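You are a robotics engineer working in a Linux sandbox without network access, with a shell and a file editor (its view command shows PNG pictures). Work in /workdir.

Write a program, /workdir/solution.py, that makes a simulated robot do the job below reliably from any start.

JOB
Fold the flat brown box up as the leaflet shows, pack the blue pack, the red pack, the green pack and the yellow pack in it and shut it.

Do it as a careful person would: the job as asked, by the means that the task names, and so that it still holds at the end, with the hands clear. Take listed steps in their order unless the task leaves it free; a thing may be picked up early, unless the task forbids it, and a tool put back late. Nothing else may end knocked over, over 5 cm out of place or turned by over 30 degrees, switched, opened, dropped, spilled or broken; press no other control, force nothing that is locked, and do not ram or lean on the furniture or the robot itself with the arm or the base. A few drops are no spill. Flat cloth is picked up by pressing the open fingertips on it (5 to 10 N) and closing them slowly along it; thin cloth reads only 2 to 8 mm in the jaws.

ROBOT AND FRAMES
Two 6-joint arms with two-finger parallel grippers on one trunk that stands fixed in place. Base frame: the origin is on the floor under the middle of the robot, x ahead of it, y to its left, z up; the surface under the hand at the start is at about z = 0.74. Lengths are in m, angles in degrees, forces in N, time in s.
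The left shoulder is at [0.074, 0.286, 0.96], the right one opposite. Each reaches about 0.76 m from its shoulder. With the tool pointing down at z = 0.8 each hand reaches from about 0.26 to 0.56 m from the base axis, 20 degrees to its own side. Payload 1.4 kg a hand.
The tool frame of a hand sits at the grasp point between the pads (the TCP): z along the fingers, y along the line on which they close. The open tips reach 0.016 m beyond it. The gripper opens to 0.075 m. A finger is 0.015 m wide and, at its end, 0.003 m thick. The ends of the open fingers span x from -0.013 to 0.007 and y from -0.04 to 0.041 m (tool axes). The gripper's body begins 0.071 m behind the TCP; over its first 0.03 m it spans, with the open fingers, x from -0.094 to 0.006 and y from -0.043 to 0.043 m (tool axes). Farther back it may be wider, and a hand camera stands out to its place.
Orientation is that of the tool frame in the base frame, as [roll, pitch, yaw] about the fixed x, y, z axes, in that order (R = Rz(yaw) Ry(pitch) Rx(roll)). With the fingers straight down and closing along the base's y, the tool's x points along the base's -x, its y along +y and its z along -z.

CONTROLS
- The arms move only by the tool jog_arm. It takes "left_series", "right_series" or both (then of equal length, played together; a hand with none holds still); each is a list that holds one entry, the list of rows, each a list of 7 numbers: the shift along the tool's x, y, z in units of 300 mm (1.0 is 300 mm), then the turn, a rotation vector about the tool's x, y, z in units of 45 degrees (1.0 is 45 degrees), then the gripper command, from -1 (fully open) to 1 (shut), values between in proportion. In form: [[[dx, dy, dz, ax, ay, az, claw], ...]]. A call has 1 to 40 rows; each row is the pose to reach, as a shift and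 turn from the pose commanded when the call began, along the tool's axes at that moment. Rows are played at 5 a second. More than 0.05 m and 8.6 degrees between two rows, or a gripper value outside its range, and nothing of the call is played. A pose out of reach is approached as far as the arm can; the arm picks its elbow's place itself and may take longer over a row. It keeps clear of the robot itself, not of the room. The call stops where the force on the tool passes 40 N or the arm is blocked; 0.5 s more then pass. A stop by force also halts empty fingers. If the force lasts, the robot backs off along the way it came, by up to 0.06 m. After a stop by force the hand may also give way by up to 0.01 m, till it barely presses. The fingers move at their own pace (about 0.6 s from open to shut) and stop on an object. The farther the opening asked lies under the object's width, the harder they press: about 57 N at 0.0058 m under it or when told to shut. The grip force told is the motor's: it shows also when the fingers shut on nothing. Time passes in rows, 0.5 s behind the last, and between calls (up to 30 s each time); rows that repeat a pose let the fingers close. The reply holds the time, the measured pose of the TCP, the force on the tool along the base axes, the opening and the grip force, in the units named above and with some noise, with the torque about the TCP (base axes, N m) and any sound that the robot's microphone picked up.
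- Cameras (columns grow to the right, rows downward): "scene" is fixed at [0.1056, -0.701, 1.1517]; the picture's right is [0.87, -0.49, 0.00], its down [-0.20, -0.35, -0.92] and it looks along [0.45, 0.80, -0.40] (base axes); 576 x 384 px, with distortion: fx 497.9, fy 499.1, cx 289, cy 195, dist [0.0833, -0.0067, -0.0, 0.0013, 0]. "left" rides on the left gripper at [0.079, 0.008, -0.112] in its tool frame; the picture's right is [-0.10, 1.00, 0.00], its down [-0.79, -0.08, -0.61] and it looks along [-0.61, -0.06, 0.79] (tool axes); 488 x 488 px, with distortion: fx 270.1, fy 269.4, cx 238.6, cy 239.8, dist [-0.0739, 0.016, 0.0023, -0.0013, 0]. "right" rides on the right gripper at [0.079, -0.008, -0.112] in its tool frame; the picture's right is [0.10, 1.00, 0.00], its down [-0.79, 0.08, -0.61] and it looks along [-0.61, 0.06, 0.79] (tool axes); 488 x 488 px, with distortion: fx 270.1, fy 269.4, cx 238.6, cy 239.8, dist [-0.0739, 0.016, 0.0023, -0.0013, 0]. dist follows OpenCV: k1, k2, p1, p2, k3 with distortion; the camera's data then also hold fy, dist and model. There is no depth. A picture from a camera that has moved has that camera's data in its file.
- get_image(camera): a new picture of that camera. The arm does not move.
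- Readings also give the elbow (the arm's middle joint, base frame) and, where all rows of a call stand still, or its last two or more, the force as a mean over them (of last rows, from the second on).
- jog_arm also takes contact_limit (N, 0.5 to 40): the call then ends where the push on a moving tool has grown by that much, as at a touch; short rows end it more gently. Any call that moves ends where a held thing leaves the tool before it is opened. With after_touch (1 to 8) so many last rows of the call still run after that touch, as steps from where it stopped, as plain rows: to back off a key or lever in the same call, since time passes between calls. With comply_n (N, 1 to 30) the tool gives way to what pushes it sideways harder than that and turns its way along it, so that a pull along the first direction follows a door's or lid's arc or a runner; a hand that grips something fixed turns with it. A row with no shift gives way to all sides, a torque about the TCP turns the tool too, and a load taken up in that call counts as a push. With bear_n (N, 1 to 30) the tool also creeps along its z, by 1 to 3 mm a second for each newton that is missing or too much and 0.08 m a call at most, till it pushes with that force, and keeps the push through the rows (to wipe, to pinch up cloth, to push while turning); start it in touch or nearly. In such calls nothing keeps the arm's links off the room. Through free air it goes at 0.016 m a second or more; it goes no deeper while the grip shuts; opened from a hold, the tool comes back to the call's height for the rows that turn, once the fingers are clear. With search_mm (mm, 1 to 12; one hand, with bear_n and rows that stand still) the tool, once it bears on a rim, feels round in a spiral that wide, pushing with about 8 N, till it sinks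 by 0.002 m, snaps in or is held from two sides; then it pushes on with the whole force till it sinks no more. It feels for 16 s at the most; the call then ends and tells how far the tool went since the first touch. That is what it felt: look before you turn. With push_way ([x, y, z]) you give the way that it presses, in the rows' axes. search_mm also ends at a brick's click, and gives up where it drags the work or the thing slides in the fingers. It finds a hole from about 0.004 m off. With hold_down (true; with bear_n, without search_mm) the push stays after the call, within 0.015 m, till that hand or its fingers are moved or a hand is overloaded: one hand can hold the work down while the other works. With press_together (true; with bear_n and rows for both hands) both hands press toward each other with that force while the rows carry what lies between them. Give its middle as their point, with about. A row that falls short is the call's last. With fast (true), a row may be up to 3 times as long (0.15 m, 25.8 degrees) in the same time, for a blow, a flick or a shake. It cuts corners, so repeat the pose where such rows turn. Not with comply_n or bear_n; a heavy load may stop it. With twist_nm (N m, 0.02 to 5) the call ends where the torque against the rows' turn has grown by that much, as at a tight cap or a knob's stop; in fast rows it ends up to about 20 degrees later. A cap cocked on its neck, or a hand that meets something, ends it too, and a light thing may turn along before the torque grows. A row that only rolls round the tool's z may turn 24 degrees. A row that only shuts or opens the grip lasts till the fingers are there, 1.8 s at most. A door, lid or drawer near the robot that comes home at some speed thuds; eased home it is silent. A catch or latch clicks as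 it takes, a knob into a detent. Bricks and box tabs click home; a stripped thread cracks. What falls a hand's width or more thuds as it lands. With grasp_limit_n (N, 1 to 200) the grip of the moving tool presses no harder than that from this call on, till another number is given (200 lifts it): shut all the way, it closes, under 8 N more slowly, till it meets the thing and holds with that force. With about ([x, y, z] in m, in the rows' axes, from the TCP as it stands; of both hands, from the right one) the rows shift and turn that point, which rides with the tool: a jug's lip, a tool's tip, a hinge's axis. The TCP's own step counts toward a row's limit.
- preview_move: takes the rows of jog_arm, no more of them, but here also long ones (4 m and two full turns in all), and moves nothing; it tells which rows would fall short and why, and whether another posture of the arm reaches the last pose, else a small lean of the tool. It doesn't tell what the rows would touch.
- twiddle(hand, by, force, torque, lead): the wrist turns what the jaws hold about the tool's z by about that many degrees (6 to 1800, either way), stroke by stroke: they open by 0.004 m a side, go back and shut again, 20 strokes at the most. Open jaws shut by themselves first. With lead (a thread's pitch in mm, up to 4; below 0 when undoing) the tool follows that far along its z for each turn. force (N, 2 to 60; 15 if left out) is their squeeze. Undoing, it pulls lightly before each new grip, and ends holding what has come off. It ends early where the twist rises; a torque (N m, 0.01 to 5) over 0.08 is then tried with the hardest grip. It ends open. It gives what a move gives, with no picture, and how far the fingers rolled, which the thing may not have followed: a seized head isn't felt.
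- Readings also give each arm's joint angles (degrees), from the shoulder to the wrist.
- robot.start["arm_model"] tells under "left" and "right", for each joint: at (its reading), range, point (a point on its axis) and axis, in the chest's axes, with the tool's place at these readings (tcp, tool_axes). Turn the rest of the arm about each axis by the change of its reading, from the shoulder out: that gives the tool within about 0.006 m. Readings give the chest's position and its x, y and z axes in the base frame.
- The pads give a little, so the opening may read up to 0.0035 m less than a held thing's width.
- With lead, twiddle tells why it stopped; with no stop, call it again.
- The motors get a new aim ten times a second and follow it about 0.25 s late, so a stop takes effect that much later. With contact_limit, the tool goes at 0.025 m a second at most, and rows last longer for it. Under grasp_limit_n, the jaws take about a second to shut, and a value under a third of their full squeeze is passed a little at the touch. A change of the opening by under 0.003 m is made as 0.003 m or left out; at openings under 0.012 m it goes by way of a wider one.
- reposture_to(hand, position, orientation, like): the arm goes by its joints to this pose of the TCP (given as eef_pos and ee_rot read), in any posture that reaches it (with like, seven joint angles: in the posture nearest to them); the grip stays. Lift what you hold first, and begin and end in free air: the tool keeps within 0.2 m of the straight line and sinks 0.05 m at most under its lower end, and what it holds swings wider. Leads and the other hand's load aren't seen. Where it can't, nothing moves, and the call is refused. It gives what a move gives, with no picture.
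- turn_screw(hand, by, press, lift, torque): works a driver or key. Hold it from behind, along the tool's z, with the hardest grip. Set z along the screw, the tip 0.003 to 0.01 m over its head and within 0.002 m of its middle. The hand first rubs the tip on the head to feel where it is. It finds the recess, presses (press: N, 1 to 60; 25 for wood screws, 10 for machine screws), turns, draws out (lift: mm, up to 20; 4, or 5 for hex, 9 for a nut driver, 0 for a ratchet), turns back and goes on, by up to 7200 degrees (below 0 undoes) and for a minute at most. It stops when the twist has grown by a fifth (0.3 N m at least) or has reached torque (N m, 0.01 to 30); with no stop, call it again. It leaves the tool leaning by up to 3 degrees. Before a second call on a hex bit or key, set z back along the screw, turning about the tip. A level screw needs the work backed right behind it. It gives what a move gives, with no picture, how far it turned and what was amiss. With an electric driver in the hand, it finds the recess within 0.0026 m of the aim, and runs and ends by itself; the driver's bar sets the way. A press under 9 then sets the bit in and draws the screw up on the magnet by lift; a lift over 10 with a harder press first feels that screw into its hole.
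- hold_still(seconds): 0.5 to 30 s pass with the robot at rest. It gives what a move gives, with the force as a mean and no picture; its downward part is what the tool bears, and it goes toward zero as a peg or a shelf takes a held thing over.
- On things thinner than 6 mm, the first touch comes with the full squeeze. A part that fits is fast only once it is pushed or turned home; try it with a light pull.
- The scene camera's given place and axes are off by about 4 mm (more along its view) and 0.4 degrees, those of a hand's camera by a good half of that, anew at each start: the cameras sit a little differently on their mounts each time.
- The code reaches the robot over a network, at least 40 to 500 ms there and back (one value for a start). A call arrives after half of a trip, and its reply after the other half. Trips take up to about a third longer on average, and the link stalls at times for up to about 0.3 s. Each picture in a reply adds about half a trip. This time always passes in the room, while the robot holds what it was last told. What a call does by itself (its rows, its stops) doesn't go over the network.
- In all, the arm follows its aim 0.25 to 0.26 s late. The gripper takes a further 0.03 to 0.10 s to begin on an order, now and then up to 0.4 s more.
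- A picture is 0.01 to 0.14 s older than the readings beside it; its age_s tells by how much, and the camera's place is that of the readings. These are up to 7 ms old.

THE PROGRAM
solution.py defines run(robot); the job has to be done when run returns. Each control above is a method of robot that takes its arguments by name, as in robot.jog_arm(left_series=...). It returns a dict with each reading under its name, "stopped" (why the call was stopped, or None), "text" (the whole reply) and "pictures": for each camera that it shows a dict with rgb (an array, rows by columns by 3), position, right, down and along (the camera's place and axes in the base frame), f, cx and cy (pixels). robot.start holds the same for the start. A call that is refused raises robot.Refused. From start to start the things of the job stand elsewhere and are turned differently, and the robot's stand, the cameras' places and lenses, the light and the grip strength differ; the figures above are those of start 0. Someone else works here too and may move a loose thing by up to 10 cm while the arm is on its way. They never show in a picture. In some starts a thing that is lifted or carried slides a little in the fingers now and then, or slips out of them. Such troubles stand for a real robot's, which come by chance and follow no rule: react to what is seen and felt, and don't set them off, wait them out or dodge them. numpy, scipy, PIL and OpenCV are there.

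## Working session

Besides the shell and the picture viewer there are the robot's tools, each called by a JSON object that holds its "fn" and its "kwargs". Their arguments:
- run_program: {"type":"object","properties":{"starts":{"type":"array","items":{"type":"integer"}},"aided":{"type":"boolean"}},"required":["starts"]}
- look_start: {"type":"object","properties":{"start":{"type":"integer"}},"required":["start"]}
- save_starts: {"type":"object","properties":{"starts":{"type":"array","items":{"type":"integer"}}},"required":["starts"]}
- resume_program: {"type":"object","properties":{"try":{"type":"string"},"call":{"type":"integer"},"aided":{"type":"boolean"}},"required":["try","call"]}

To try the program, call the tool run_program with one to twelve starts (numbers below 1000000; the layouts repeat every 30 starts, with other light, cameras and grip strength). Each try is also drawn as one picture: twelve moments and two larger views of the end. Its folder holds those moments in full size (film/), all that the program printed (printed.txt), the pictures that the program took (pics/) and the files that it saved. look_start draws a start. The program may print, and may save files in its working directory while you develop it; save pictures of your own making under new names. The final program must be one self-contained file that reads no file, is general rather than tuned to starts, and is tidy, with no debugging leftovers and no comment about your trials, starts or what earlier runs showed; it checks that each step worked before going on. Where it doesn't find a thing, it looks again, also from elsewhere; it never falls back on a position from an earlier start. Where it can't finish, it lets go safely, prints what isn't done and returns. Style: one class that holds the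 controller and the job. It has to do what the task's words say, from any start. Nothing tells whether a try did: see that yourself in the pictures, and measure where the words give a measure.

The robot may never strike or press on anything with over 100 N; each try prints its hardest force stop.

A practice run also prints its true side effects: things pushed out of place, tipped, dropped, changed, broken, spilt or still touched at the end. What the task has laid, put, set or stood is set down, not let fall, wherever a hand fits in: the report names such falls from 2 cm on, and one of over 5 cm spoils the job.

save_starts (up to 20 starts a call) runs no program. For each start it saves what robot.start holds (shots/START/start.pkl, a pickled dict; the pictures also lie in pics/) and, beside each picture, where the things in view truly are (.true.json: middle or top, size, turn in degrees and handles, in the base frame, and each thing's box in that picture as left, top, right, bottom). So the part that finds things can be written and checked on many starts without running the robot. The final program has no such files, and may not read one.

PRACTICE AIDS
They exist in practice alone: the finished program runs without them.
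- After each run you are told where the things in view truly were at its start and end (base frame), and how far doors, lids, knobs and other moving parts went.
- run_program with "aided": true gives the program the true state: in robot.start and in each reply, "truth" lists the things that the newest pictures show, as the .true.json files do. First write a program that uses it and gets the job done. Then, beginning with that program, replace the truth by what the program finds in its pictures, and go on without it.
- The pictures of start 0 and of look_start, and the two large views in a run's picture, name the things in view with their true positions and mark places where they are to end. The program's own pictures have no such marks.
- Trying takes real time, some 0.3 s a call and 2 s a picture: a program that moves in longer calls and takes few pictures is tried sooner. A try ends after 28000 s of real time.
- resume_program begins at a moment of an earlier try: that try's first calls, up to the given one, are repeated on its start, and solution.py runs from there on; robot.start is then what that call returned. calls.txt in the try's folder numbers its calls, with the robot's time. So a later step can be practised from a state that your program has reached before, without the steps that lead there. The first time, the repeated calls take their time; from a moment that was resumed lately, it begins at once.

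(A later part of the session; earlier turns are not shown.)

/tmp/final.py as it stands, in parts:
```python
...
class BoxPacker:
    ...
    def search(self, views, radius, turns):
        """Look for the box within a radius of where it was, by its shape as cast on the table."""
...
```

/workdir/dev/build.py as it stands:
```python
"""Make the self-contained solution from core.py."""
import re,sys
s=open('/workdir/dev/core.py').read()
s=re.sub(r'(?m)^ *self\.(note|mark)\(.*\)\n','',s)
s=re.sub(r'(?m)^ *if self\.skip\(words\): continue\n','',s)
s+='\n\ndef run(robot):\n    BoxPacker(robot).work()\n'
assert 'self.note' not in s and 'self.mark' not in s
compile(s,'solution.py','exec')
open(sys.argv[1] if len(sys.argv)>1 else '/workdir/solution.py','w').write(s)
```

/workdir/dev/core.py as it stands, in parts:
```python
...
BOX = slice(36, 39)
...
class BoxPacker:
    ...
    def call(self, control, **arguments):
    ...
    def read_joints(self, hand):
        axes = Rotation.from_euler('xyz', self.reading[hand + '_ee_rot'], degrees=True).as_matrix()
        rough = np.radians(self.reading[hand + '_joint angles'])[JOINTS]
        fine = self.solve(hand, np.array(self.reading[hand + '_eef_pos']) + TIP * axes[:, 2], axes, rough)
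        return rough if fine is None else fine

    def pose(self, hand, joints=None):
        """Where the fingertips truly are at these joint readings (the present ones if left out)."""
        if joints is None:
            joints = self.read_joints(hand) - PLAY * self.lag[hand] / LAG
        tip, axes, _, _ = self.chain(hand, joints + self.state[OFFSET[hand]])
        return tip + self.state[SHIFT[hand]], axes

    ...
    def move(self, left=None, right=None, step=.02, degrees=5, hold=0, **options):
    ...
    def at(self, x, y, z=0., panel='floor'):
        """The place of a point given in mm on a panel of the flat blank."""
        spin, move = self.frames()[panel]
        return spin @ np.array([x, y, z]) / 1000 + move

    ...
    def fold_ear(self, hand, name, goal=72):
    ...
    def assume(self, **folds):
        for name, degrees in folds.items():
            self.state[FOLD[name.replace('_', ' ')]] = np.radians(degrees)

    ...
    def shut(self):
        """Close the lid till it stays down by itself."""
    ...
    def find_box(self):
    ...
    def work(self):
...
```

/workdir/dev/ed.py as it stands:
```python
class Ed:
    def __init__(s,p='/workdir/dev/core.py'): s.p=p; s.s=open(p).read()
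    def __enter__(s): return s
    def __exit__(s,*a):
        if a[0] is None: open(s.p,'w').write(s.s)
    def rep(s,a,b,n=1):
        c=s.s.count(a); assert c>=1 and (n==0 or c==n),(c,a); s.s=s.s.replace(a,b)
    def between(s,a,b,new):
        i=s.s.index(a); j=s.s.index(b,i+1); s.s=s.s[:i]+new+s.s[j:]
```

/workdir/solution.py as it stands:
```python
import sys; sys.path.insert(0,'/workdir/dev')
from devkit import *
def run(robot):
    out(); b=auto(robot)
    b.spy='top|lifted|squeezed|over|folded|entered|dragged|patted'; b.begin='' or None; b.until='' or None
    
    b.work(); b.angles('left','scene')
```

View /workdir/runs/097_start63/film.png

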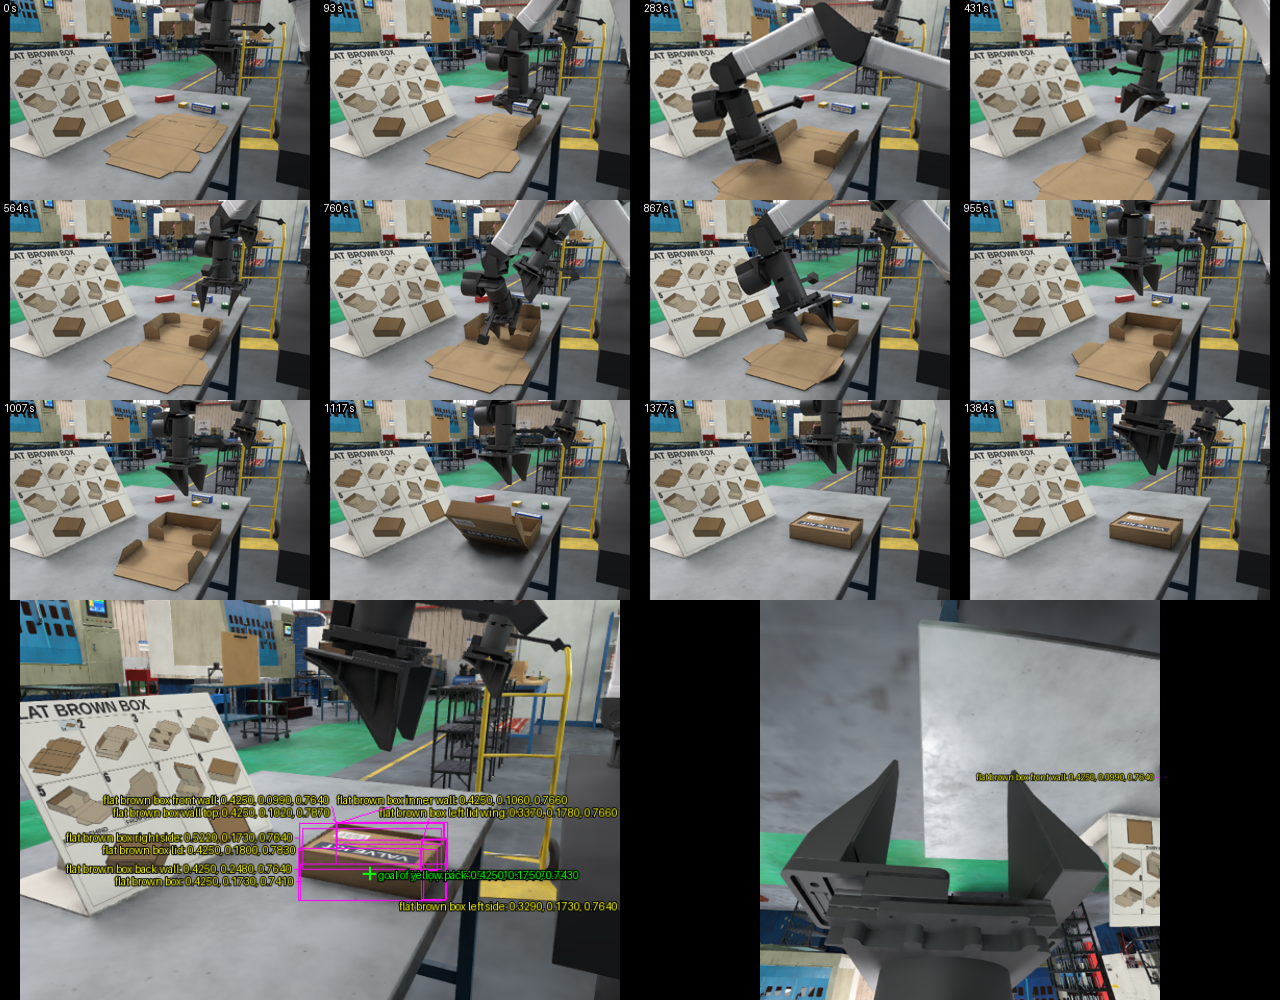

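```bash
cd /workdir; ./t 097_start63 'pack the red' 16 150; python3 dev/build.py /tmp/final.py; python3 - <<'E'
import ast,re
s=open('/tmp/final.py').read(); t=ast.parse(s)
# unused names
for f in ast.walk(t):
    if isinstance(f,ast.FunctionDef):
        st={n.id for n in ast.walk(f) if isinstance(n,ast.Name) and isinstance(n.ctx,ast.Store)}|{a.arg for a in f.args.args}
        ld={n.id for n in ast.walk(f) if isinstance(n,ast.Name) and isinstance(n.ctx,ast.Load)}
        u=st-ld-{'_'}
        if u: print('unused in',f.name,u)
        if len(re.findall(r'\b%s\b'%f.name,s))<2: print('never called',f.name)
for n in t.body:
    if isinstance(n,ast.Assign):
        for x in ast.walk(n.targets[0]):
            if isinstance(x,ast.Name) and len(re.findall(r'\b%s\b'%x.id,s))<2: print('unused const',x.id)
for a in set(re.findall(r'self\.(\w+)',s)):
    if len(re.findall(r'\b%s\b'%a,s))<2: print('attr once',a)
print([f.name for f in ast.walk(t) if isinstance(f,ast.FunctionDef) and not ast.get_docstring(f)])
print(len(s.split('\n')),'lines'); print([l for l in s.split('\n') if re.search(r'print\(|open\(|truth|import ',l)])
E
grep -n "#" /tmp/final.py | grep -v -- "-----"
```

```text
===== pack the red pack
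 TROUBLE 525 the red pack is not where it was
 TROUBLE 529 the red pack is not where it was
 533 red miss 0.29 [0.6614 -0.1712] 59 0.028 ('true', [0.664, -0.182, 0.754], 59.0, 0, 'err', array([-2.6, 10.8]))
down 534 r tip [232. -352. 9.3] err [0. 0. 0.] F [1. 0. 0.] w 51.1 N 0.1
gripped 536 r tip [232.3 -351.4 9.7] err [0. 0. 0.] F [-3. -0. 1.] w 27.1 N 14.3
carried 537 r tip [-40.8 -198.9 43.1] err [0. 0. 0.] F [2. 0. -1.] w 27.1 N 13.8
set 538 r tip [-34.8 -194. 9.7] err [0. 0. 0.] F [-0. -1. 3.] w 27.1 N 14.4
 540 red miss 0.65 [0.3907 -0.0245] 59 0.028 ('true', [0.398, -0.023, 0.754], 59.0, 0, 'err', array([-7.3, -1.5]))
 546 red miss 0.19 [0.3967 -0.0287] 59 0.028 ('true', [0.398, -0.023, 0.754], 59.0, 0, 'err', array([-1.3, -5.7]))
down 547 l tip [-33.5 -207.9 1.5] err [0. 0. 0.] F [0. 0. 3.] w 50.8 N 0.1
gripped 549 l tip [-32.7 -208. 1.4] err [0. 0. 0.] F [-1. 0. 3.] w 27.1 N 13.6
carried 550 l tip [30.4 28.4 66.4] err [0. 0. 0.] F [-2. -0. -1.] w 27.1 N 14.0
set 551 l tip [28.1 29. 5.1] err [0. 0. 0.] F [-1. 0. 0.] w 27.1 N 13.6
 553 red miss 0.48 [0.453 0.211] 1 0.028 ('true', [0.455, 0.213, 0.757], 1.0, 0, 'err', array([-2., -2.]))
MARK 553 DONE pack the red pack t 1204.8
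never called run
never called __init__
unused in outline {'self'}
unused in seek_edge {'self'}
unused in straddle {'self'}
['mirrored', 'give_up', 'sin', 'cos', 'unit', 'rotation', 'turn', 'rotation_vector', 'sample', 'run', '__init__', 'call', 'read_joints', 'opening', 'force', 'move', 'grasp_point', 'await_fingers', 'grip', 'way', 'park', 'fold_ear', 'assume', 'make_room', 'lift', 'find_box', 'fold_sides', 'fold_ears', 'fold_wings', 'fold_lid_flaps', 'work', 'expected', 'waypoint', 'moved', 'waypoint', 'waypoint', 'tuck', 'press', 'misses']
1638 lines
['import re', 'from contextlib import suppress', 'from functools import partial', 'from itertools import cycle, product', 'import cv2', 'import numpy as np', 'from scipy.ndimage import map_coordinates', 'from scipy.optimize import least_squares', 'from scipy.spatial.transform import Rotation', "            print('Interrupted, as %s.' % trouble)", "                print('Not done: %s.' % ', '.join(words for words, _ in steps[i:]))"]
18:# The arm: its six moving joints, their stiffness (N m / rad), friction lag and play.
31:# The blank, in mm: x across it, y towards the lid, the origin under the floor's middle.
32:# name: (panel it hangs on, way it points from its crease, the crease's distance, outline)
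61:# For flaps that are creased on the table: the crease's distance (mm), the flap's length (m), and
62:# places along the crease (mm).
68:# An ear's sweeps: where one fingertip may stand and the path of the other (mm outwards and
69:# endwards on the floor, and the degrees by which the hand leans back so that its tip leads).
74:# The path of the fingertip that curls the inner wall in: mm outwards from the front crease and up,
75:# the hand's tilt, its opening and its push inwards.
79:# name: (size in m, range of hue in degrees, saturation at its rim and within, place in the box in mm)
87:# What is estimated from the pictures, as places in one vector.
```

```bash
cd /workdir/dev; cat > /tmp/e.py <<'E'
from ed import Ed
with Ed() as e:
    e.rep('''"""Fold a flat mailer box, put four packs in it and shut its lid."""
''','''"""Fold a flat mailer box, put four packs in it and shut its lid.

A hinged model of the blank is fitted to the pictures. The fit gives the box's place and the angle of
each flap, and it corrects the arms' readings. The card springs back, so each flap is folded further
than it is to stay and is measured after it has been let go. The wings and the lid's flap are creased
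while the lid still has the table under it; they go inside as the lid is shut.
"""
''')
    e.rep('''class BoxPacker:
    def __init__''','''class BoxPacker:
    """The controller of both arms, and the job."""

    def __init__''')
    e.rep('''    def call(self, control, **arguments):
''','''    def call(self, control, **arguments):
        """Use one of the robot's controls; keep its readings and count the clicks that it heard."""
''')
    e.rep('''    def read_joints(self, hand):
''','''    def read_joints(self, hand):
        """An arm's joint readings, made finer by the reading of its tool's pose."""
''')
    e.rep('''    def move(self, left=None, right=None, step=.02, degrees=5, hold=0, **options):
''','''    def move(self, left=None, right=None, step=.02, degrees=5, hold=0, **options):
        """Take one hand or both through a waypoint or a list of them, and stay for hold rows at the last."""
''')
    e.rep('''    def fold_ear(self, hand, name, goal=72):
''','''    def fold_ear(self, hand, name, goal=72):
        """Sweep an ear round till it stays folded in at the goal angle."""
''')
    e.rep('''    def assume(self, **folds):
''','''    def assume(self, **folds):
        """Set flaps of the model to the angles from which the next measurement starts."""
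''')
    e.rep('''    def find_box(self):
''','''    def find_box(self):
        """Search the table for the blank, calibrate both arms on it and choose where to work on it."""
''')
    e.rep('''        self.state[BOX] = .47, .12, 0
''','''        self.state[BOX] = *SEARCH_MIDDLE, 0
''')
    e.rep('''        spots += [(.45, -.17), self.at(0, 0)[:2], (.62, -.12), (.45, 0), (.35, -.3), (.6, -.33), (.34, -.08)]
        for x, y in spots:
''','''        for x, y in (*spots, LOOKOUTS[0], self.at(0, 0)[:2], *LOOKOUTS[1:]):
''')
    e.rep('''# What is estimated from the pictures''','''# The middle of the area that is searched for the blank, and spots to look at that cover the rest of the table.
SEARCH_MIDDLE = .47, .12
LOOKOUTS = (.45, -.17), (.62, -.12), (.45, 0), (.35, -.3), (.6, -.33), (.34, -.08)

# What is estimated from the pictures''')
    e.rep('''    def work(self):
''','''    def work(self):
        """Do the steps of the job in their order, each with a second go, and end with the hands clear."""
''')
E
PYTHONPATH=/workdir/dev python3 /tmp/e.py; awk 'length>120' core.py; cp core.py core_098.py; cd ..; python3 dev/build.py; python3 -c "
import runpy; g=runpy.run_path('/workdir/solution.py'); print(g['run'], g['LOOKOUTS'])"; tail -32 solution.py; md5sum solution.py
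```

```text
<function run at 0x7f7f29f65760> ((0.45, -0.17), (0.62, -0.12), (0.45, 0), (0.35, -0.3), (0.6, -0.33), (0.34, -0.08))
    def fold_lid_flaps(self):
        self.fold_wings()
        self.crease('left', 'lid flap', 60, 130)

    def manage(self, step):
        """Do a step of the job; where it fails, stand back and look at the box anew. Tells whether it is done."""
        try:
            step()
            return True
        except Trouble as trouble:
            print('Interrupted, as %s.' % trouble)
            self.stand_back()
            self.attempt(self.survey, 'left', (), (0, 30))
            return False

    def work(self):
        """Do the steps of the job in their order, each with a second go, and end with the hands clear."""
        steps = [('find the box', self.find_box), ('fold the sides up', self.fold_sides),
                 ('fold the ears in', self.fold_ears), ('clear the table', self.clear_table),
                 ('lock the front wall', self.lock_front), ('fold the wings and the flap', self.fold_lid_flaps),
                 ('raise the back wall', self.raise_back),
                 *[('pack the %s pack' % name, partial(self.stow, name)) for name in PACKS],
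                 ('shut the lid', self.shut)]
        for i, (words, step) in enumerate(steps):
            if not any(self.manage(step) for _ in range(2)):
                print('Not done: %s.' % ', '.join(words for words, _ in steps[i:]))
                break
        self.stand_back()


def run(robot):
    BoxPacker(robot).work()
e6bdec3dc342c76f0622ece2e7d9e4c8  solution.py
```

{"fn": "run_program", "kwargs": {"starts": [100,104,105,110,114,116,117,120,121,124,127,131]}}

```text
start 100: the program ran to its end; ended at 1206 s after 535 calls; force stops 0; side effects: none; picture: runs/098_start100/film.png
truly, at the start (base frame, m): flat brown box middle [0.412, 0.234, 0.741], turned -18.0 degrees; blue pack middle [0.489, -0.089, 0.755], turned 86.0 degrees; flat brown box inside top [0.412, 0.235, 0.743], turned -18.0 degrees; red pack middle [0.605, 0.088, 0.754], turned 106.0 degrees; green pack middle [0.376, -0.132, 0.75], turned 65.0 degrees; yellow pack middle [0.592, -0.147, 0.749], turned -103.0 degrees; flat brown box left front ear middle [0.268, 0.176, 0.741], turned to -0.0 degrees (shut 90.0, open 0.0); flat brown box inner wall middle [0.366, 0.093, 0.741], turned to 0.0 degrees (shut 90.0, open 0.0); flat brown box wall top middle [0.374, 0.117, 0.741], turned to -0.0 degrees (shut 90.0, open 0.0); flat brown box front wall middle [0.382, 0.142, 0.741], turned to -0.0 degrees (shut 90.0, open 0.0); flat brown box left side middle [0.298, 0.27, 0.741], turned to 0.0 degrees (shut 90.0, open 0.0); flat brown box right front ear middle [0.495, 0.103, 0.741], turned to -0.0 degrees (shut 90.0, open 0.0); flat brown box left back ear middle [0.328, 0.362, 0.741], turned to 0.0 degrees (shut 90.0, open 0.0); flat brown box right side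 middle [0.525, 0.197, 0.741], turned to 0.0 degrees (shut 90.0, open 0.0); flat brown box back wall middle [0.442, 0.326, 0.741], turned to -0.0 degrees (shut 90.0, open 0.0)
truly, at the end (base frame, m): flat brown box middle [0.413, 0.171, 0.741], turned 4.0 degrees; flat brown box inside top [0.413, 0.173, 0.743], turned 4.0 degrees; flat brown box back wall middle [0.409, 0.246, 0.764], turned to 87.4 degrees (shut 90.0, open 0.0); flat brown box lid middle [0.413, 0.178, 0.783], turned to 95.2 degrees (shut 90.0, open 0.0); flat brown box left lid wing middle [0.324, 0.171, 0.766], turned to 100.5 degrees (shut 90.0, open 0.0); flat brown box left side middle [0.317, 0.165, 0.764], turned to 89.7 degrees (shut 90.0, open 0.0); flat brown box right side middle [0.51, 0.177, 0.764], turned to 89.7 degrees (shut 90.0, open 0.0); flat brown box wall top middle [0.418, 0.101, 0.787], turned to 78.7 degrees (shut 90.0, open 0.0); flat brown box lid flap middle [0.417, 0.109, 0.762], turned to 84.4 degrees (shut 90.0, open 0.0); flat brown box inner wall middle [0.417, 0.104, 0.766], turned to 100.2 degrees (shut 90.0, open 0.0); flat brown box front wall middle [0.418, 0.097, 0.764], turned to 89.5 degrees (shut 90.0, open 0.0)
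truly, parts that move: flat brown box left front ear turns from 90 (shut) to 0 (open) degrees: -0 at the start, -35.4 to 141.3 on the way, 89.6 at the end; flat brown box inner wall turns from 90 (shut) to 0 (open) degrees: 0 at the start, 0 to 123.5 on the way, 100.2 at the end; flat brown box wall top turns from 90 (shut) to 0 (open) degrees: -0 at the start, -0 to 80.5 on the way, 78.7 at the end; flat brown box front wall turns from 90 (shut) to 0 (open) degrees: -0 at the start, -0.1 to 91.4 on the way, 89.5 at the end; flat brown box left side turns from 90 (shut) to 0 (open) degrees: 0 at the start, 0 to 150.8 on the way, 89.7 at the end; flat brown box right front ear turns from 90 (shut) to 0 (open) degrees: -0 at the start, -13.6 to 137.7 on the way, 89.6 at the end; flat brown box left back ear turns from 90 (shut) to 0 (open) degrees: 0 at the start, -35.9 to 155.2 on the way, 89.4 at the end; flat brown box right side turns from 90 (shut) to 0 (open) degrees: 0 at the start, 0 to 141 on the way, 89.7 at the end

start 104: the program ran to its end; ended at 1432 s after 697 calls; force stops 0; side effects: none; picture: runs/098_start104/film.png
truly, at the start (base frame, m): flat brown box middle [0.405, 0.094, 0.741], turned -2.0 degrees; blue pack middle [0.277, -0.298, 0.755], turned -61.0 degrees; flat brown box inside top [0.405, 0.095, 0.743], turned -2.0 degrees; red pack middle [0.456, -0.223, 0.754], turned 81.0 degrees; green pack middle [0.317, -0.181, 0.75], turned 179.0 degrees; yellow pack middle [0.385, -0.183, 0.749], turned 22.0 degrees; flat brown box left front ear middle [0.282, -0.002, 0.741], turned to -0.0 degrees (shut 90.0, open 0.0); flat brown box left side middle [0.285, 0.097, 0.741], turned to 0.0 degrees (shut 90.0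, open 0.0); flat brown box front wall middle [0.402, -0.003, 0.741], turned to -0.0 degrees (shut 90.0, open 0.0); flat brown box wall top middle [0.401, -0.029, 0.741], turned to -0.0 degrees (shut 90.0, open 0.0); flat brown box inner wall middle [0.4, -0.054, 0.741], turned to 0.0 degrees (shut 90.0, open 0.0); flat brown box left back ear middle [0.289, 0.194, 0.741], turned to 0.0 degrees (shut 90.0, open 0.0); flat brown box back wall middle [0.408, 0.19, 0.741], turned to -0.0 degrees (shut 90.0, open 0.0); flat brown box right front ear middle [0.52, -0.009, 0.741], turned to -0.0 degrees (shut 90.0, open 0.0); flat brown box right side middle [0.524, 0.09, 0.741], turned to 0.0 degrees (shut 90.0, open 0.0); flat brown box left lid wing middle [0.302, 0.288, 0.741], turned to 0.0 degrees (shut 90.0, open 0.0)
truly, at the end (base frame, m): flat brown box middle [0.428, 0.156, 0.741], turned 0.0 degrees; flat brown box inside top [0.428, 0.158, 0.743], turned 0.0 degrees; flat brown box back wall middle [0.428, 0.231, 0.764], turned to 87.4 degrees (shut 90.0, open 0.0); flat brown box left lid wing middle [0.339, 0.161, 0.767], turned to 100.6 degrees (shut 90.0, open 0.0); flat brown box lid middle [0.428, 0.163, 0.783], turned to 95.1 degrees (shut 90.0, open 0.0); flat brown box left side middle [0.332, 0.156, 0.764], turned to 90.4 degrees (shut 90.0, open 0.0); flat brown box wall top middle [0.428, 0.085, 0.787], turned to 78.1 degrees (shut 90.0, open 0.0); flat brown box right side middle [0.525, 0.157, 0.764], turned to 89.7 degrees (shut 90.0, open 0.0); flat brown box lid flap middle [0.428, 0.094, 0.762], turned to 84.6 degrees (shut 90.0, open 0.0); flat brown box inner wall middle [0.428, 0.089, 0.766], turned to 100.8 degrees (shut 90.0, open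 0.0); flat brown box front wall middle [0.428, 0.082, 0.764], turned to 89.5 degrees (shut 90.0, open 0.0)
truly, parts that move: flat brown box left front ear turns from 90 (shut) to 0 (open) degrees: -0 at the start, -32.1 to 139.3 on the way, 89.6 at the end; flat brown box left side turns from 90 (shut) to 0 (open) degrees: 0 at the start, 0 to 149.9 on the way, 90.4 at the end; flat brown box front wall turns from 90 (shut) to 0 (open) degrees: -0 at the start, -0.1 to 91.4 on the way, 89.5 at the end; flat brown box wall top turns from 90 (shut) to 0 (open) degrees: -0 at the start, -2.3 to 80 on the way, 78.1 at the end; flat brown box inner wall turns from 90 (shut) to 0 (open) degrees: 0 at the start, 0 to 122.6 on the way, 100.8 at the end; flat brown box left back ear turns from 90 (shut) to 0 (open) degrees: 0 at the start, -32.6 to 155 on the way, 89.4 at the end; flat brown box back wall turns from 90 (shut) to 0 (open) degrees: -0 at the start, -0.6 to 90.6 on the way, 87.4 at the end; flat brown box right front ear turns from 90 (shut) to 0 (open) degrees: -0 at the start, -11.4 to 139.3 on the way, 89.6 at the end

start 105: the program ran to its end; ended at 1155 s after 534 calls; force stops 1, the hardest at 41 N; side effects: none; picture: runs/098_start105/film.png
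truly, at the start (base frame, m): flat brown box middle [0.418, 0.19, 0.741], turned 30.0 degrees; blue pack middle [0.526, -0.249, 0.755], turned 129.0 degrees; flat brown box inside top [0.418, 0.192, 0.743], turned 30.0 degrees; red pack middle [0.485, -0.134, 0.754], turned 3.0 degrees; green pack middle [0.481, -0.062, 0.75], turned 47.0 degrees; yellow pack middle [0.334, -0.028, 0.749], turned 82.0 degrees; flat brown box left side middle [0.315, 0.131, 0.741], turned to 0.0 degrees (shut 90.0, open 0.0); flat brown box left back ear middle [0.267, 0.215, 0.741], turned to 0.0 degrees (shut 90.0, open 0.0); flat brown box left front ear middle [0.364, 0.045, 0.741], turned to -0.0 degrees (shut 90.0, open 0.0); flat brown box back wall middle [0.37, 0.274, 0.741], turned to -0.0 degrees (shut 90.0, open 0.0); flat brown box front wall middle [0.466, 0.106, 0.741], turned to -0.0 degrees (shut 90.0, open 0.0); flat brown box left lid wing middle [0.229, 0.302, 0.741], turned to 0.0 degrees (shut 90.0, open 0.0); flat brown box wall top middle [0.479, 0.083, 0.741], turned to -0.0 degrees (shut 90.0, open 0.0); flat brown box inner wall middle [0.492, 0.061, 0.741], turned to 0.0 degrees (shut 90.0, open 0.0); flat brown box lid middle [0.325, 0.354, 0.741], turned to 0.0 degrees (shut 90.0, open 0.0); flat brown box right side middle [0.522, 0.249, 0.741], turned to 0.0 degrees (shut 90.0, open 0.0)
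truly, at the end (base frame, m): flat brown box middle [0.425, 0.178, 0.741], turned 0.0 degrees; flat brown box inside top [0.425, 0.179, 0.743], turned 0.0 degrees; flat brown box back wall middle [0.425, 0.253, 0.764], turned to 87.4 degrees (shut 90.0, open 0.0); flat brown box left lid wing middle [0.336, 0.183, 0.766], turned to 99.7 degrees (shut 90.0, open 0.0); flat brown box lid middle [0.425, 0.185, 0.783], turned to 95.3 degrees (shut 90.0, open 0.0); flat brown box left side middle [0.328, 0.178, 0.764], turned to 90.2 degrees (shut 90.0, open 0.0); flat brown box wall top middle [0.424, 0.107, 0.787], turned to 77.5 degrees (shut 90.0, open 0.0); flat brown box right side middle [0.521, 0.177, 0.764], turned to 89.7 degrees (shut 90.0, open 0.0); flat brown box lid flap middle [0.424, 0.115, 0.762], turned to 84.4 degrees (shut 90.0, open 0.0); flat brown box inner wall middle [0.424, 0.111, 0.766], turned to 101.4 degrees (shut 90.0, open 0.0); flat brown box front wall middle [0.424, 0.103, 0.764], turned to 89.5 degrees (shut 90.0, open 0.0)
truly, parts that move: flat brown box left side turns from 90 (shut) to 0 (open) degrees: 0 at the start, 0 to 145.2 on the way, 90.2 at the end; flat brown box left back ear turns from 90 (shut) to 0 (open) degrees: 0 at the start, -20.7 to 152.8 on the way, 89.4 at the end; flat brown box left front ear turns from 90 (shut) to 0 (open) degrees: -0 at the start, -20.4 to 137.8 on the way, 89.6 at the end; flat brown box back wall turns from 90 (shut) to 0 (open) degrees: -0 at the start, -0.6 to 90.6 on the way, 87.4 at the end; flat brown box front wall turns from 90 (shut) to 0 (open) degrees: -0 at the start, -0.1 to 91.6 on the way, 89.5 at the end; flat brown box left lid wing turns from 90 (shut) to 0 (open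) degrees: 0 at the start, 0 to 172 on the way, 99.7 at the end; flat brown box wall top turns from 90 (shut) to 0 (open) degrees: -0 at the start, -0 to 79.5 on the way, 77.5 at the end; flat brown box inner wall turns from 90 (shut) to 0 (open) degrees: 0 at the start, 0 to 124.3 on the way, 101.4 at the end

start 110: the program ran to its end; ended at 1265 s after 562 calls; force stops 1, the hardest at 55 N; side effects: none; picture: runs/098_start110/film.png
truly, at the start (base frame, m): flat brown box middle [0.465, 0.172, 0.741], turned -16.0 degrees; blue pack middle [0.659, -0.071, 0.755], turned -72.0 degrees; flat brown box inside top [0.465, 0.174, 0.743], turned -16.0 degrees; red pack middle [0.442, -0.049, 0.754], turned -20.0 degrees; green pack middle [0.506, -0.128, 0.75], turned -161.0 degrees; yellow pack middle [0.456, -0.197, 0.749], turned -112.0 degrees; flat brown box left front ear middle [0.323, 0.109, 0.741], turned to -0.0 degrees (shut 90.0, open 0.0); flat brown box left side middle [0.35, 0.205, 0.741], turned to 0.0 degrees (shut 90.0, open 0.0); flat brown box front wall middle [0.438, 0.079, 0.741], turned to -0.0 degrees (shut 90.0, open 0.0); flat brown box wall top middle [0.431, 0.054, 0.741], turned to -0.0 degrees (shut 90.0, open 0.0); flat brown box inner wall middle [0.424, 0.03, 0.741], turned to 0.0 degrees (shut 90.0, open 0.0); flat brown box left back ear middle [0.377, 0.297, 0.741], turned to 0.0 degrees (shut 90.0, open 0.0); flat brown box back wall middle [0.492, 0.265, 0.741], turned to -0.0 degrees (shut 90.0, open 0.0); flat brown box right front ear middle [0.552, 0.044, 0.741], turned to -0.0 degrees (shut 90.0, open 0.0); flat brown box left lid wing middle [0.413, 0.386, 0.741], turned to 0.0 degrees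 (shut 90.0, open 0.0); flat brown box right side middle [0.58, 0.139, 0.741], turned to 0.0 degrees (shut 90.0, open 0.0)
truly, at the end (base frame, m): flat brown box middle [0.424, 0.18, 0.741], turned 0.0 degrees; flat brown box inside top [0.424, 0.182, 0.743], turned 0.0 degrees; flat brown box back wall middle [0.424, 0.256, 0.764], turned to 87.4 degrees (shut 90.0, open 0.0); flat brown box left lid wing middle [0.336, 0.185, 0.766], turned to 100.5 degrees (shut 90.0, open 0.0); flat brown box lid middle [0.424, 0.188, 0.783], turned to 95.3 degrees (shut 90.0, open 0.0); flat brown box left side middle [0.328, 0.18, 0.764], turned to 90.2 degrees (shut 90.0, open 0.0); flat brown box wall top middle [0.424, 0.109, 0.787], turned to 78.2 degrees (shut 90.0, open 0.0); flat brown box right side middle [0.521, 0.181, 0.764], turned to 89.7 degrees (shut 90.0, open 0.0); flat brown box lid flap middle [0.424, 0.118, 0.762], turned to 84.4 degrees (shut 90.0, open 0.0); flat brown box inner wall middle [0.424, 0.113, 0.766], turned to 100.7 degrees (shut 90.0, open 0.0); flat brown box front wall middle [0.424, 0.106, 0.764], turned to 89.5 degrees (shut 90.0, open 0.0)
truly, parts that move: flat brown box left front ear turns from 90 (shut) to 0 (open) degrees: -0 at the start, -27.8 to 139.6 on the way, 89.6 at the end; flat brown box left side turns from 90 (shut) to 0 (open) degrees: 0 at the start, 0 to 148 on the way, 90.2 at the end; flat brown box front wall turns from 90 (shut) to 0 (open) degrees: -0 at the start, -0.1 to 92.3 on the way, 89.5 at the end; flat brown box wall top turns from 90 (shut) to 0 (open) degrees: -0 at the start, -0 to 80.1 on the way, 78.2 at the end; flat brown box inner wall turns from 90 (shut) to 0 (open) degrees: 0 at the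 start, 0 to 124.2 on the way, 100.7 at the end; flat brown box left back ear turns from 90 (shut) to 0 (open) degrees: 0 at the start, -27.8 to 154.4 on the way, 89.4 at the end; flat brown box back wall turns from 90 (shut) to 0 (open) degrees: -0 at the start, -0.1 to 90.6 on the way, 87.4 at the end; flat brown box right front ear turns from 90 (shut) to 0 (open) degrees: -0 at the start, -17.5 to 136.2 on the way, 89.6 at the end

start 114: the program ran to its end; ended at 1112 s after 521 calls; force stops 0; side effects: none; picture: runs/098_start114/film.png
truly, at the start (base frame, m): flat brown box middle [0.481, -0.014, 0.741], turned 3.0 degrees; blue pack middle [0.455, -0.294, 0.755], turned 171.0 degrees; flat brown box inside top [0.481, -0.012, 0.743], turned 3.0 degrees; red pack middle [0.333, -0.282, 0.754], turned 31.0 degrees; green pack middle [0.485, -0.233, 0.75], turned -2.0 degrees; yellow pack middle [0.574, -0.367, 0.749], turned 16.0 degrees; flat brown box left side middle [0.362, -0.019, 0.741], turned to 0.0 degrees (shut 90.0, open 0.0); flat brown box left back ear middle [0.358, 0.077, 0.741], turned to 0.0 degrees (shut 90.0, open 0.0); flat brown box left front ear middle [0.366, -0.118, 0.741], turned to -0.0 degrees (shut 90.0, open 0.0); flat brown box left lid wing middle [0.363, 0.172, 0.741], turned to 0.0 degrees (shut 90.0, open 0.0); flat brown box back wall middle [0.476, 0.083, 0.741], turned to -0.0 degrees (shut 90.0, open 0.0); flat brown box front wall middle [0.485, -0.11, 0.741], turned to -0.0 degrees (shut 90.0, open 0.0); flat brown box wall top middle [0.486, -0.136, 0.741], turned to -0.0 degrees (shut 90.0, open 0.0); flat brown box lid middle [0.472, 0.174, 0.741], turned to 0.0 degrees (shut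 90.0, open 0.0); flat brown box inner wall middle [0.488, -0.161, 0.741], turned to 0.0 degrees (shut 90.0, open 0.0); flat brown box right side middle [0.6, -0.008, 0.741], turned to 0.0 degrees (shut 90.0, open 0.0)
truly, at the end (base frame, m): flat brown box middle [0.422, 0.181, 0.741], turned -1.0 degrees; flat brown box inside top [0.422, 0.183, 0.743], turned -1.0 degrees; flat brown box back wall middle [0.423, 0.256, 0.764], turned to 87.4 degrees (shut 90.0, open 0.0); flat brown box left lid wing middle [0.333, 0.188, 0.766], turned to 100.7 degrees (shut 90.0, open 0.0); flat brown box lid middle [0.422, 0.188, 0.783], turned to 95.3 degrees (shut 90.0, open 0.0); flat brown box left side middle [0.325, 0.183, 0.764], turned to 90.0 degrees (shut 90.0, open 0.0); flat brown box wall top middle [0.42, 0.11, 0.787], turned to 77.8 degrees (shut 90.0, open 0.0); flat brown box right side middle [0.518, 0.179, 0.764], turned to 89.7 degrees (shut 90.0, open 0.0); flat brown box lid flap middle [0.42, 0.119, 0.762], turned to 84.4 degrees (shut 90.0, open 0.0); flat brown box inner wall middle [0.42, 0.114, 0.766], turned to 101.1 degrees (shut 90.0, open 0.0); flat brown box front wall middle [0.42, 0.107, 0.764], turned to 89.5 degrees (shut 90.0, open 0.0)
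truly, parts that move: flat brown box left side turns from 90 (shut) to 0 (open) degrees: 0 at the start, 0 to 145.1 on the way, 90 at the end; flat brown box left back ear turns from 90 (shut) to 0 (open) degrees: 0 at the start, -24.5 to 157 on the way, 89.4 at the end; flat brown box left front ear turns from 90 (shut) to 0 (open) degrees: -0 at the start, -24.6 to 139.9 on the way, 89.6 at the end; flat brown box left lid wing turns from 90 (shut) to 0 (open) degrees: 0 at the start, 0 to 172 on the way, 100.7 at the end; flat brown box back wall turns from 90 (shut) to 0 (open) degrees: -0 at the start, -0.4 to 90.6 on the way, 87.4 at the end; flat brown box front wall turns from 90 (shut) to 0 (open) degrees: -0 at the start, -0.2 to 91.6 on the way, 89.5 at the end; flat brown box wall top turns from 90 (shut) to 0 (open) degrees: -0 at the start, -0 to 79.6 on the way, 77.8 at the end; flat brown box lid turns from 90 (shut) to 0 (open) degrees: 0 at the start, -0.1 to 95.3 on the way, 95.3 at the end

start 116: the program ran to its end; ended at 1236 s after 577 calls; force stops 1, the hardest at 43 N; side effects: none; picture: runs/098_start116/film.png
truly, at the start (base frame, m): flat brown box middle [0.54, 0.18, 0.741], turned 30.0 degrees; blue pack middle [0.749, -0.097, 0.755], turned 84.0 degrees; flat brown box inside top [0.539, 0.182, 0.743], turned 30.0 degrees; red pack middle [0.411, -0.072, 0.754], turned -83.0 degrees; green pack middle [0.597, -0.142, 0.75], turned 157.0 degrees; yellow pack middle [0.66, -0.031, 0.749], turned -105.0 degrees; flat brown box left back ear middle [0.389, 0.205, 0.741], turned to 0.0 degrees (shut 90.0, open 0.0); flat brown box left side middle [0.436, 0.121, 0.741], turned to 0.0 degrees (shut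 90.0, open 0.0); flat brown box left lid wing middle [0.351, 0.293, 0.741], turned to 0.0 degrees (shut 90.0, open 0.0); flat brown box left front ear middle [0.486, 0.035, 0.741], turned to -0.0 degrees (shut 90.0, open 0.0); flat brown box back wall middle [0.492, 0.265, 0.741], turned to -0.0 degrees (shut 90.0, open 0.0); flat brown box lid middle [0.447, 0.344, 0.741], turned to -0.0 degrees (shut 90.0, open 0.0); flat brown box lid flap middle [0.404, 0.42, 0.741], turned to 0.0 degrees (shut 90.0, open 0.0); flat brown box front wall middle [0.588, 0.096, 0.741], turned to -0.0 degrees (shut 90.0, open 0.0); flat brown box wall top middle [0.601, 0.074, 0.741], turned to -0.0 degrees (shut 90.0, open 0.0); flat brown box inner wall middle [0.613, 0.052, 0.741], turned to 0.0 degrees (shut 90.0, open 0.0)
truly, at the end (base frame, m): flat brown box middle [0.424, 0.173, 0.741], turned -1.0 degrees; flat brown box inside top [0.424, 0.174, 0.743], turned -1.0 degrees; flat brown box back wall middle [0.425, 0.248, 0.764], turned to 87.4 degrees (shut 90.0, open 0.0); flat brown box left lid wing middle [0.335, 0.178, 0.766], turned to 101.0 degrees (shut 90.0, open 0.0); flat brown box lid middle [0.424, 0.18, 0.783], turned to 95.3 degrees (shut 90.0, open 0.0); flat brown box left side middle [0.328, 0.174, 0.764], turned to 90.4 degrees (shut 90.0, open 0.0); flat brown box wall top middle [0.423, 0.102, 0.787], turned to 79.4 degrees (shut 90.0, open 0.0); flat brown box right side middle [0.521, 0.172, 0.764], turned to 89.7 degrees (shut 90.0, open 0.0); flat brown box lid flap middle [0.423, 0.11, 0.762], turned to 84.4 degrees (shut 90.0, open 0.0); flat brown box inner wall middle [0.423, 0.105, 0.766], turned to 99.5 degrees (shut 90.0, open 0.0); flat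 brown box front wall middle [0.423, 0.098, 0.764], turned to 89.5 degrees (shut 90.0, open 0.0)
truly, parts that move: flat brown box left back ear turns from 90 (shut) to 0 (open) degrees: 0 at the start, -27.2 to 154.9 on the way, 89.4 at the end; flat brown box left side turns from 90 (shut) to 0 (open) degrees: 0 at the start, 0 to 148 on the way, 90.4 at the end; flat brown box left lid wing turns from 90 (shut) to 0 (open) degrees: 0 at the start, 0 to 172 on the way, 101 at the end; flat brown box left front ear turns from 90 (shut) to 0 (open) degrees: -0 at the start, -26.9 to 136 on the way, 89.6 at the end; flat brown box back wall turns from 90 (shut) to 0 (open) degrees: -0 at the start, -0.5 to 90.6 on the way, 87.4 at the end; flat brown box lid turns from 90 (shut) to 0 (open) degrees: -0 at the start, -0.2 to 95.3 on the way, 95.3 at the end; flat brown box lid flap turns from 90 (shut) to 0 (open) degrees: 0 at the start, 0 to 126.4 on the way, 84.4 at the end; flat brown box front wall turns from 90 (shut) to 0 (open) degrees: -0 at the start, -0.1 to 92.9 on the way, 89.5 at the end

start 117: the program ran to its end; ended at 1299 s after 530 calls; force stops 0; side effects: none; picture: runs/098_start117/film.png
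truly, at the start (base frame, m): flat brown box middle [0.514, 0.248, 0.741], turned -11.0 degrees; blue pack middle [0.428, 0.04, 0.755], turned -4.0 degrees; flat brown box inside top [0.514, 0.249, 0.743], turned -11.0 degrees; red pack middle [0.493, -0.21, 0.754], turned 166.0 degrees; green pack middle [0.577, -0.01, 0.75], turned 101.0 degrees; yellow pack middle [0.672, -0.054, 0.749], turned -38.0 degrees; flat brown box left front ear middle [0.377, 0.174, 0.741], turned to -0.0 degrees (shut 90.0, open 0.0); flat brown box left side middle [0.397, 0.271, 0.741], turned to 0.0 degrees (shut 90.0, open 0.0); flat brown box front wall middle [0.495, 0.153, 0.741], turned to -0.0 degrees (shut 90.0, open 0.0); flat brown box wall top middle [0.489, 0.127, 0.741], turned to -0.0 degrees (shut 90.0, open 0.0); flat brown box inner wall middle [0.485, 0.103, 0.741], turned to 0.0 degrees (shut 90.0, open 0.0); flat brown box left back ear middle [0.416, 0.365, 0.741], turned to 0.0 degrees (shut 90.0, open 0.0); flat brown box back wall middle [0.532, 0.343, 0.741], turned to -0.0 degrees (shut 90.0, open 0.0); flat brown box left lid wing middle [0.444, 0.457, 0.741], turned to 0.0 degrees (shut 90.0, open 0.0); flat brown box right front ear middle [0.611, 0.127, 0.741], turned to -0.0 degrees (shut 90.0, open 0.0); flat brown box right side middle [0.63, 0.224, 0.741], turned to 0.0 degrees (shut 90.0, open 0.0)
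truly, at the end (base frame, m): flat brown box middle [0.426, 0.179, 0.741], turned -1.0 degrees; flat brown box inside top [0.426, 0.181, 0.743], turned -1.0 degrees; flat brown box back wall middle [0.427, 0.254, 0.764], turned to 87.4 degrees (shut 90.0, open 0.0); flat brown box left lid wing middle [0.337, 0.186, 0.766], turned to 101.5 degrees (shut 90.0, open 0.0); flat brown box lid middle [0.426, 0.186, 0.783], turned to 95.3 degrees (shut 90.0, open 0.0); flat brown box left side middle [0.329, 0.181, 0.764], turned to 89.7 degrees (shut 90.0, open 0.0); flat brown box wall top middle [0.424, 0.108, 0.787], turned to 77.6 degrees (shut 90.0, open 0.0); flat brown box right side middle [0.522, 0.177, 0.764], turned to 89.7 degrees (shut 90.0, open 0.0); flat brown box lid flap middle [0.424, 0.117, 0.762], turned to 84.4 degrees (shut 90.0, open 0.0); flat brown box inner wall middle [0.424, 0.112, 0.766], turned to 101.3 degrees (shut 90.0, open 0.0); flat brown box front wall middle [0.424, 0.105, 0.764], turned to 89.5 degrees (shut 90.0, open 0.0)
truly, parts that move: flat brown box left front ear turns from 90 (shut) to 0 (open) degrees: -0 at the start, -19.6 to 136.8 on the way, 89.6 at the end; flat brown box left side turns from 90 (shut) to 0 (open) degrees: 0 at the start, 0 to 143.2 on the way, 89.7 at the end; flat brown box front wall turns from 90 (shut) to 0 (open) degrees: -0 at the start, -0.1 to 91.4 on the way, 89.5 at the end; flat brown box wall top turns from 90 (shut) to 0 (open) degrees: -0 at the start, -0 to 79.8 on the way, 77.6 at the end; flat brown box inner wall turns from 90 (shut) to 0 (open) degrees: 0 at the start, 0 to 123.1 on the way, 101.3 at the end; flat brown box left back ear turns from 90 (shut) to 0 (open) degrees: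 0 at the start, -19.5 to 153 on the way, 89.4 at the end; flat brown box back wall turns from 90 (shut) to 0 (open) degrees: -0 at the start, -0.7 to 90.6 on the way, 87.4 at the end; flat brown box left lid wing turns from 90 (shut) to 0 (open) degrees: 0 at the start, 0 to 172 on the way, 101.5 at the end

start 120: the program ran to its end; ended at 1133 s after 512 calls; force stops 0; side effects: none; picture: runs/098_start120/film.png
truly, at the start (base frame, m): flat brown box middle [0.477, 0.073, 0.741], turned 33.0 degrees; blue pack middle [0.356, -0.255, 0.755], turned 114.0 degrees; flat brown box inside top [0.476, 0.074, 0.743], turned 33.0 degrees; red pack middle [0.493, -0.224, 0.754], turned -149.0 degrees; green pack middle [0.661, -0.146, 0.75], turned 54.0 degrees; yellow pack middle [0.743, -0.149, 0.749], turned -45.0 degrees; flat brown box left back ear middle [0.325, 0.089, 0.741], turned to 0.0 degrees (shut 90.0, open 0.0); flat brown box left lid wing middle [0.282, 0.175, 0.741], turned to 0.0 degrees (shut 90.0, open 0.0); flat brown box left side middle [0.377, 0.008, 0.741], turned to 0.0 degrees (shut 90.0, open 0.0); flat brown box left front ear middle [0.431, -0.075, 0.741], turned to -0.0 degrees (shut 90.0, open 0.0); flat brown box back wall middle [0.425, 0.154, 0.741], turned to -0.0 degrees (shut 90.0, open 0.0); flat brown box lid middle [0.376, 0.231, 0.741], turned to -0.0 degrees (shut 90.0, open 0.0); flat brown box lid flap middle [0.329, 0.305, 0.741], turned to 0.0 degrees (shut 90.0, open 0.0); flat brown box front wall middle [0.53, -0.009, 0.741], turned to -0.0 degrees (shut 90.0, open 0.0); flat brown box inner wall middle [0.557, -0.052, 0.741], turned to 0.0 degrees (shut 90.0, open 0.0); flat brown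 box wall top middle [0.544, -0.03, 0.741], turned to -0.0 degrees (shut 90.0, open 0.0)
truly, at the end (base frame, m): flat brown box middle [0.427, 0.175, 0.741], turned -1.0 degrees; flat brown box inside top [0.427, 0.176, 0.743], turned -1.0 degrees; flat brown box back wall middle [0.428, 0.25, 0.764], turned to 87.4 degrees (shut 90.0, open 0.0); flat brown box left lid wing middle [0.338, 0.181, 0.767], turned to 100.8 degrees (shut 90.0, open 0.0); flat brown box lid middle [0.427, 0.182, 0.784], turned to 95.0 degrees (shut 90.0, open 0.0); flat brown box left side middle [0.33, 0.176, 0.764], turned to 90.5 degrees (shut 90.0, open 0.0); flat brown box wall top middle [0.425, 0.104, 0.787], turned to 77.5 degrees (shut 90.0, open 0.0); flat brown box right side middle [0.523, 0.173, 0.764], turned to 89.7 degrees (shut 90.0, open 0.0); flat brown box lid flap middle [0.426, 0.112, 0.762], turned to 84.7 degrees (shut 90.0, open 0.0); flat brown box inner wall middle [0.425, 0.107, 0.766], turned to 101.4 degrees (shut 90.0, open 0.0); flat brown box front wall middle [0.425, 0.1, 0.764], turned to 89.5 degrees (shut 90.0, open 0.0)
truly, parts that move: flat brown box left back ear turns from 90 (shut) to 0 (open) degrees: 0 at the start, -33.5 to 153.5 on the way, 89.4 at the end; flat brown box left lid wing turns from 90 (shut) to 0 (open) degrees: 0 at the start, 0 to 172 on the way, 100.8 at the end; flat brown box left side turns from 90 (shut) to 0 (open) degrees: 0 at the start, 0 to 150.1 on the way, 90.5 at the end; flat brown box left front ear turns from 90 (shut) to 0 (open) degrees: -0 at the start, -32.9 to 146.1 on the way, 89.6 at the end; flat brown box back wall turns from 90 (shut) to 0 (open) degrees: -0 at the start, -0.7 to 90.6 on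 the way, 87.4 at the end; flat brown box lid turns from 90 (shut) to 0 (open) degrees: -0 at the start, -0.2 to 95.2 on the way, 95 at the end; flat brown box lid flap turns from 90 (shut) to 0 (open) degrees: 0 at the start, 0 to 125.7 on the way, 84.7 at the end; flat brown box front wall turns from 90 (shut) to 0 (open) degrees: -0 at the start, -0.1 to 91.1 on the way, 89.5 at the end

start 121: the program ran to its end; ended at 1185 s after 561 calls; force stops 0; side effects: none; picture: runs/098_start121/film.png
truly, at the start (base frame, m): flat brown box middle [0.413, 0.143, 0.741], turned 153.0 degrees; blue pack middle [0.305, -0.24, 0.755], turned -100.0 degrees; flat brown box inside top [0.413, 0.141, 0.743], turned 153.0 degrees; red pack middle [0.537, -0.199, 0.754], turned 136.0 degrees; green pack middle [0.42, -0.195, 0.75], turned -67.0 degrees; yellow pack middle [0.577, 0.003, 0.749], turned -115.0 degrees; flat brown box lid flap middle [0.287, -0.102, 0.741], turned to 0.0 degrees (shut 90.0, open 0.0); flat brown box lid middle [0.327, -0.025, 0.741], turned to 0.0 degrees (shut 90.0, open 0.0); flat brown box left lid wing middle [0.423, -0.077, 0.741], turned to 0.0 degrees (shut 90.0, open 0.0); flat brown box right lid wing middle [0.229, 0.022, 0.741], turned to 0.0 degrees (shut 90.0, open 0.0); flat brown box right back ear middle [0.264, 0.111, 0.741], turned to 0.0 degrees (shut 90.0, open 0.0); flat brown box back wall middle [0.369, 0.057, 0.741], turned to -0.0 degrees (shut 90.0, open 0.0); flat brown box left back ear middle [0.475, 0.003, 0.741], turned to 0.0 degrees (shut 90.0, open 0.0); flat brown box right side middle [0.307, 0.197, 0.741], turned to 0.0 degrees (shut 90.0, open 0.0); flat brown box right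 front ear middle [0.353, 0.285, 0.741], turned to -0.0 degrees (shut 90.0, open 0.0); flat brown box left side middle [0.519, 0.088, 0.741], turned to 0.0 degrees (shut 90.0, open 0.0)
truly, at the end (base frame, m): flat brown box middle [0.432, 0.179, 0.741], turned 0.0 degrees; flat brown box inside top [0.432, 0.181, 0.743], turned 0.0 degrees; flat brown box back wall middle [0.432, 0.255, 0.764], turned to 87.4 degrees (shut 90.0, open 0.0); flat brown box left lid wing middle [0.343, 0.184, 0.766], turned to 100.2 degrees (shut 90.0, open 0.0); flat brown box lid middle [0.432, 0.186, 0.783], turned to 95.3 degrees (shut 90.0, open 0.0); flat brown box left side middle [0.335, 0.179, 0.764], turned to 90.5 degrees (shut 90.0, open 0.0); flat brown box wall top middle [0.432, 0.108, 0.787], turned to 78.2 degrees (shut 90.0, open 0.0); flat brown box right side middle [0.528, 0.18, 0.764], turned to 89.7 degrees (shut 90.0, open 0.0); flat brown box lid flap middle [0.432, 0.117, 0.762], turned to 84.4 degrees (shut 90.0, open 0.0); flat brown box inner wall middle [0.432, 0.112, 0.766], turned to 100.7 degrees (shut 90.0, open 0.0); flat brown box front wall middle [0.432, 0.105, 0.764], turned to 89.5 degrees (shut 90.0, open 0.0)
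truly, parts that move: flat brown box lid flap turns from 90 (shut) to 0 (open) degrees: 0 at the start, 0 to 128.5 on the way, 84.4 at the end; flat brown box lid turns from 90 (shut) to 0 (open) degrees: 0 at the start, -0.2 to 95.3 on the way, 95.3 at the end; flat brown box left lid wing turns from 90 (shut) to 0 (open) degrees: 0 at the start, 0 to 172 on the way, 100.2 at the end; flat brown box right lid wing turns from 90 (shut) to 0 (open) degrees: 0 at the start, 0 to 172 on the way, 91.7 at the end; flat brown box right back ear turns from 90 (shut) to 0 (open) degrees: 0 at the start, -27.9 to 150.6 on the way, 89.4 at the end; flat brown box back wall turns from 90 (shut) to 0 (open) degrees: -0 at the start, -0.5 to 90.6 on the way, 87.4 at the end; flat brown box left back ear turns from 90 (shut) to 0 (open) degrees: 0 at the start, -38 to 153.6 on the way, 89.4 at the end; flat brown box right side turns from 90 (shut) to 0 (open) degrees: 0 at the start, 0 to 146.8 on the way, 89.7 at the end

start 124: the program ran to its end; ended at 1144 s after 508 calls; force stops 0; side effects: none; picture: runs/098_start124/film.png
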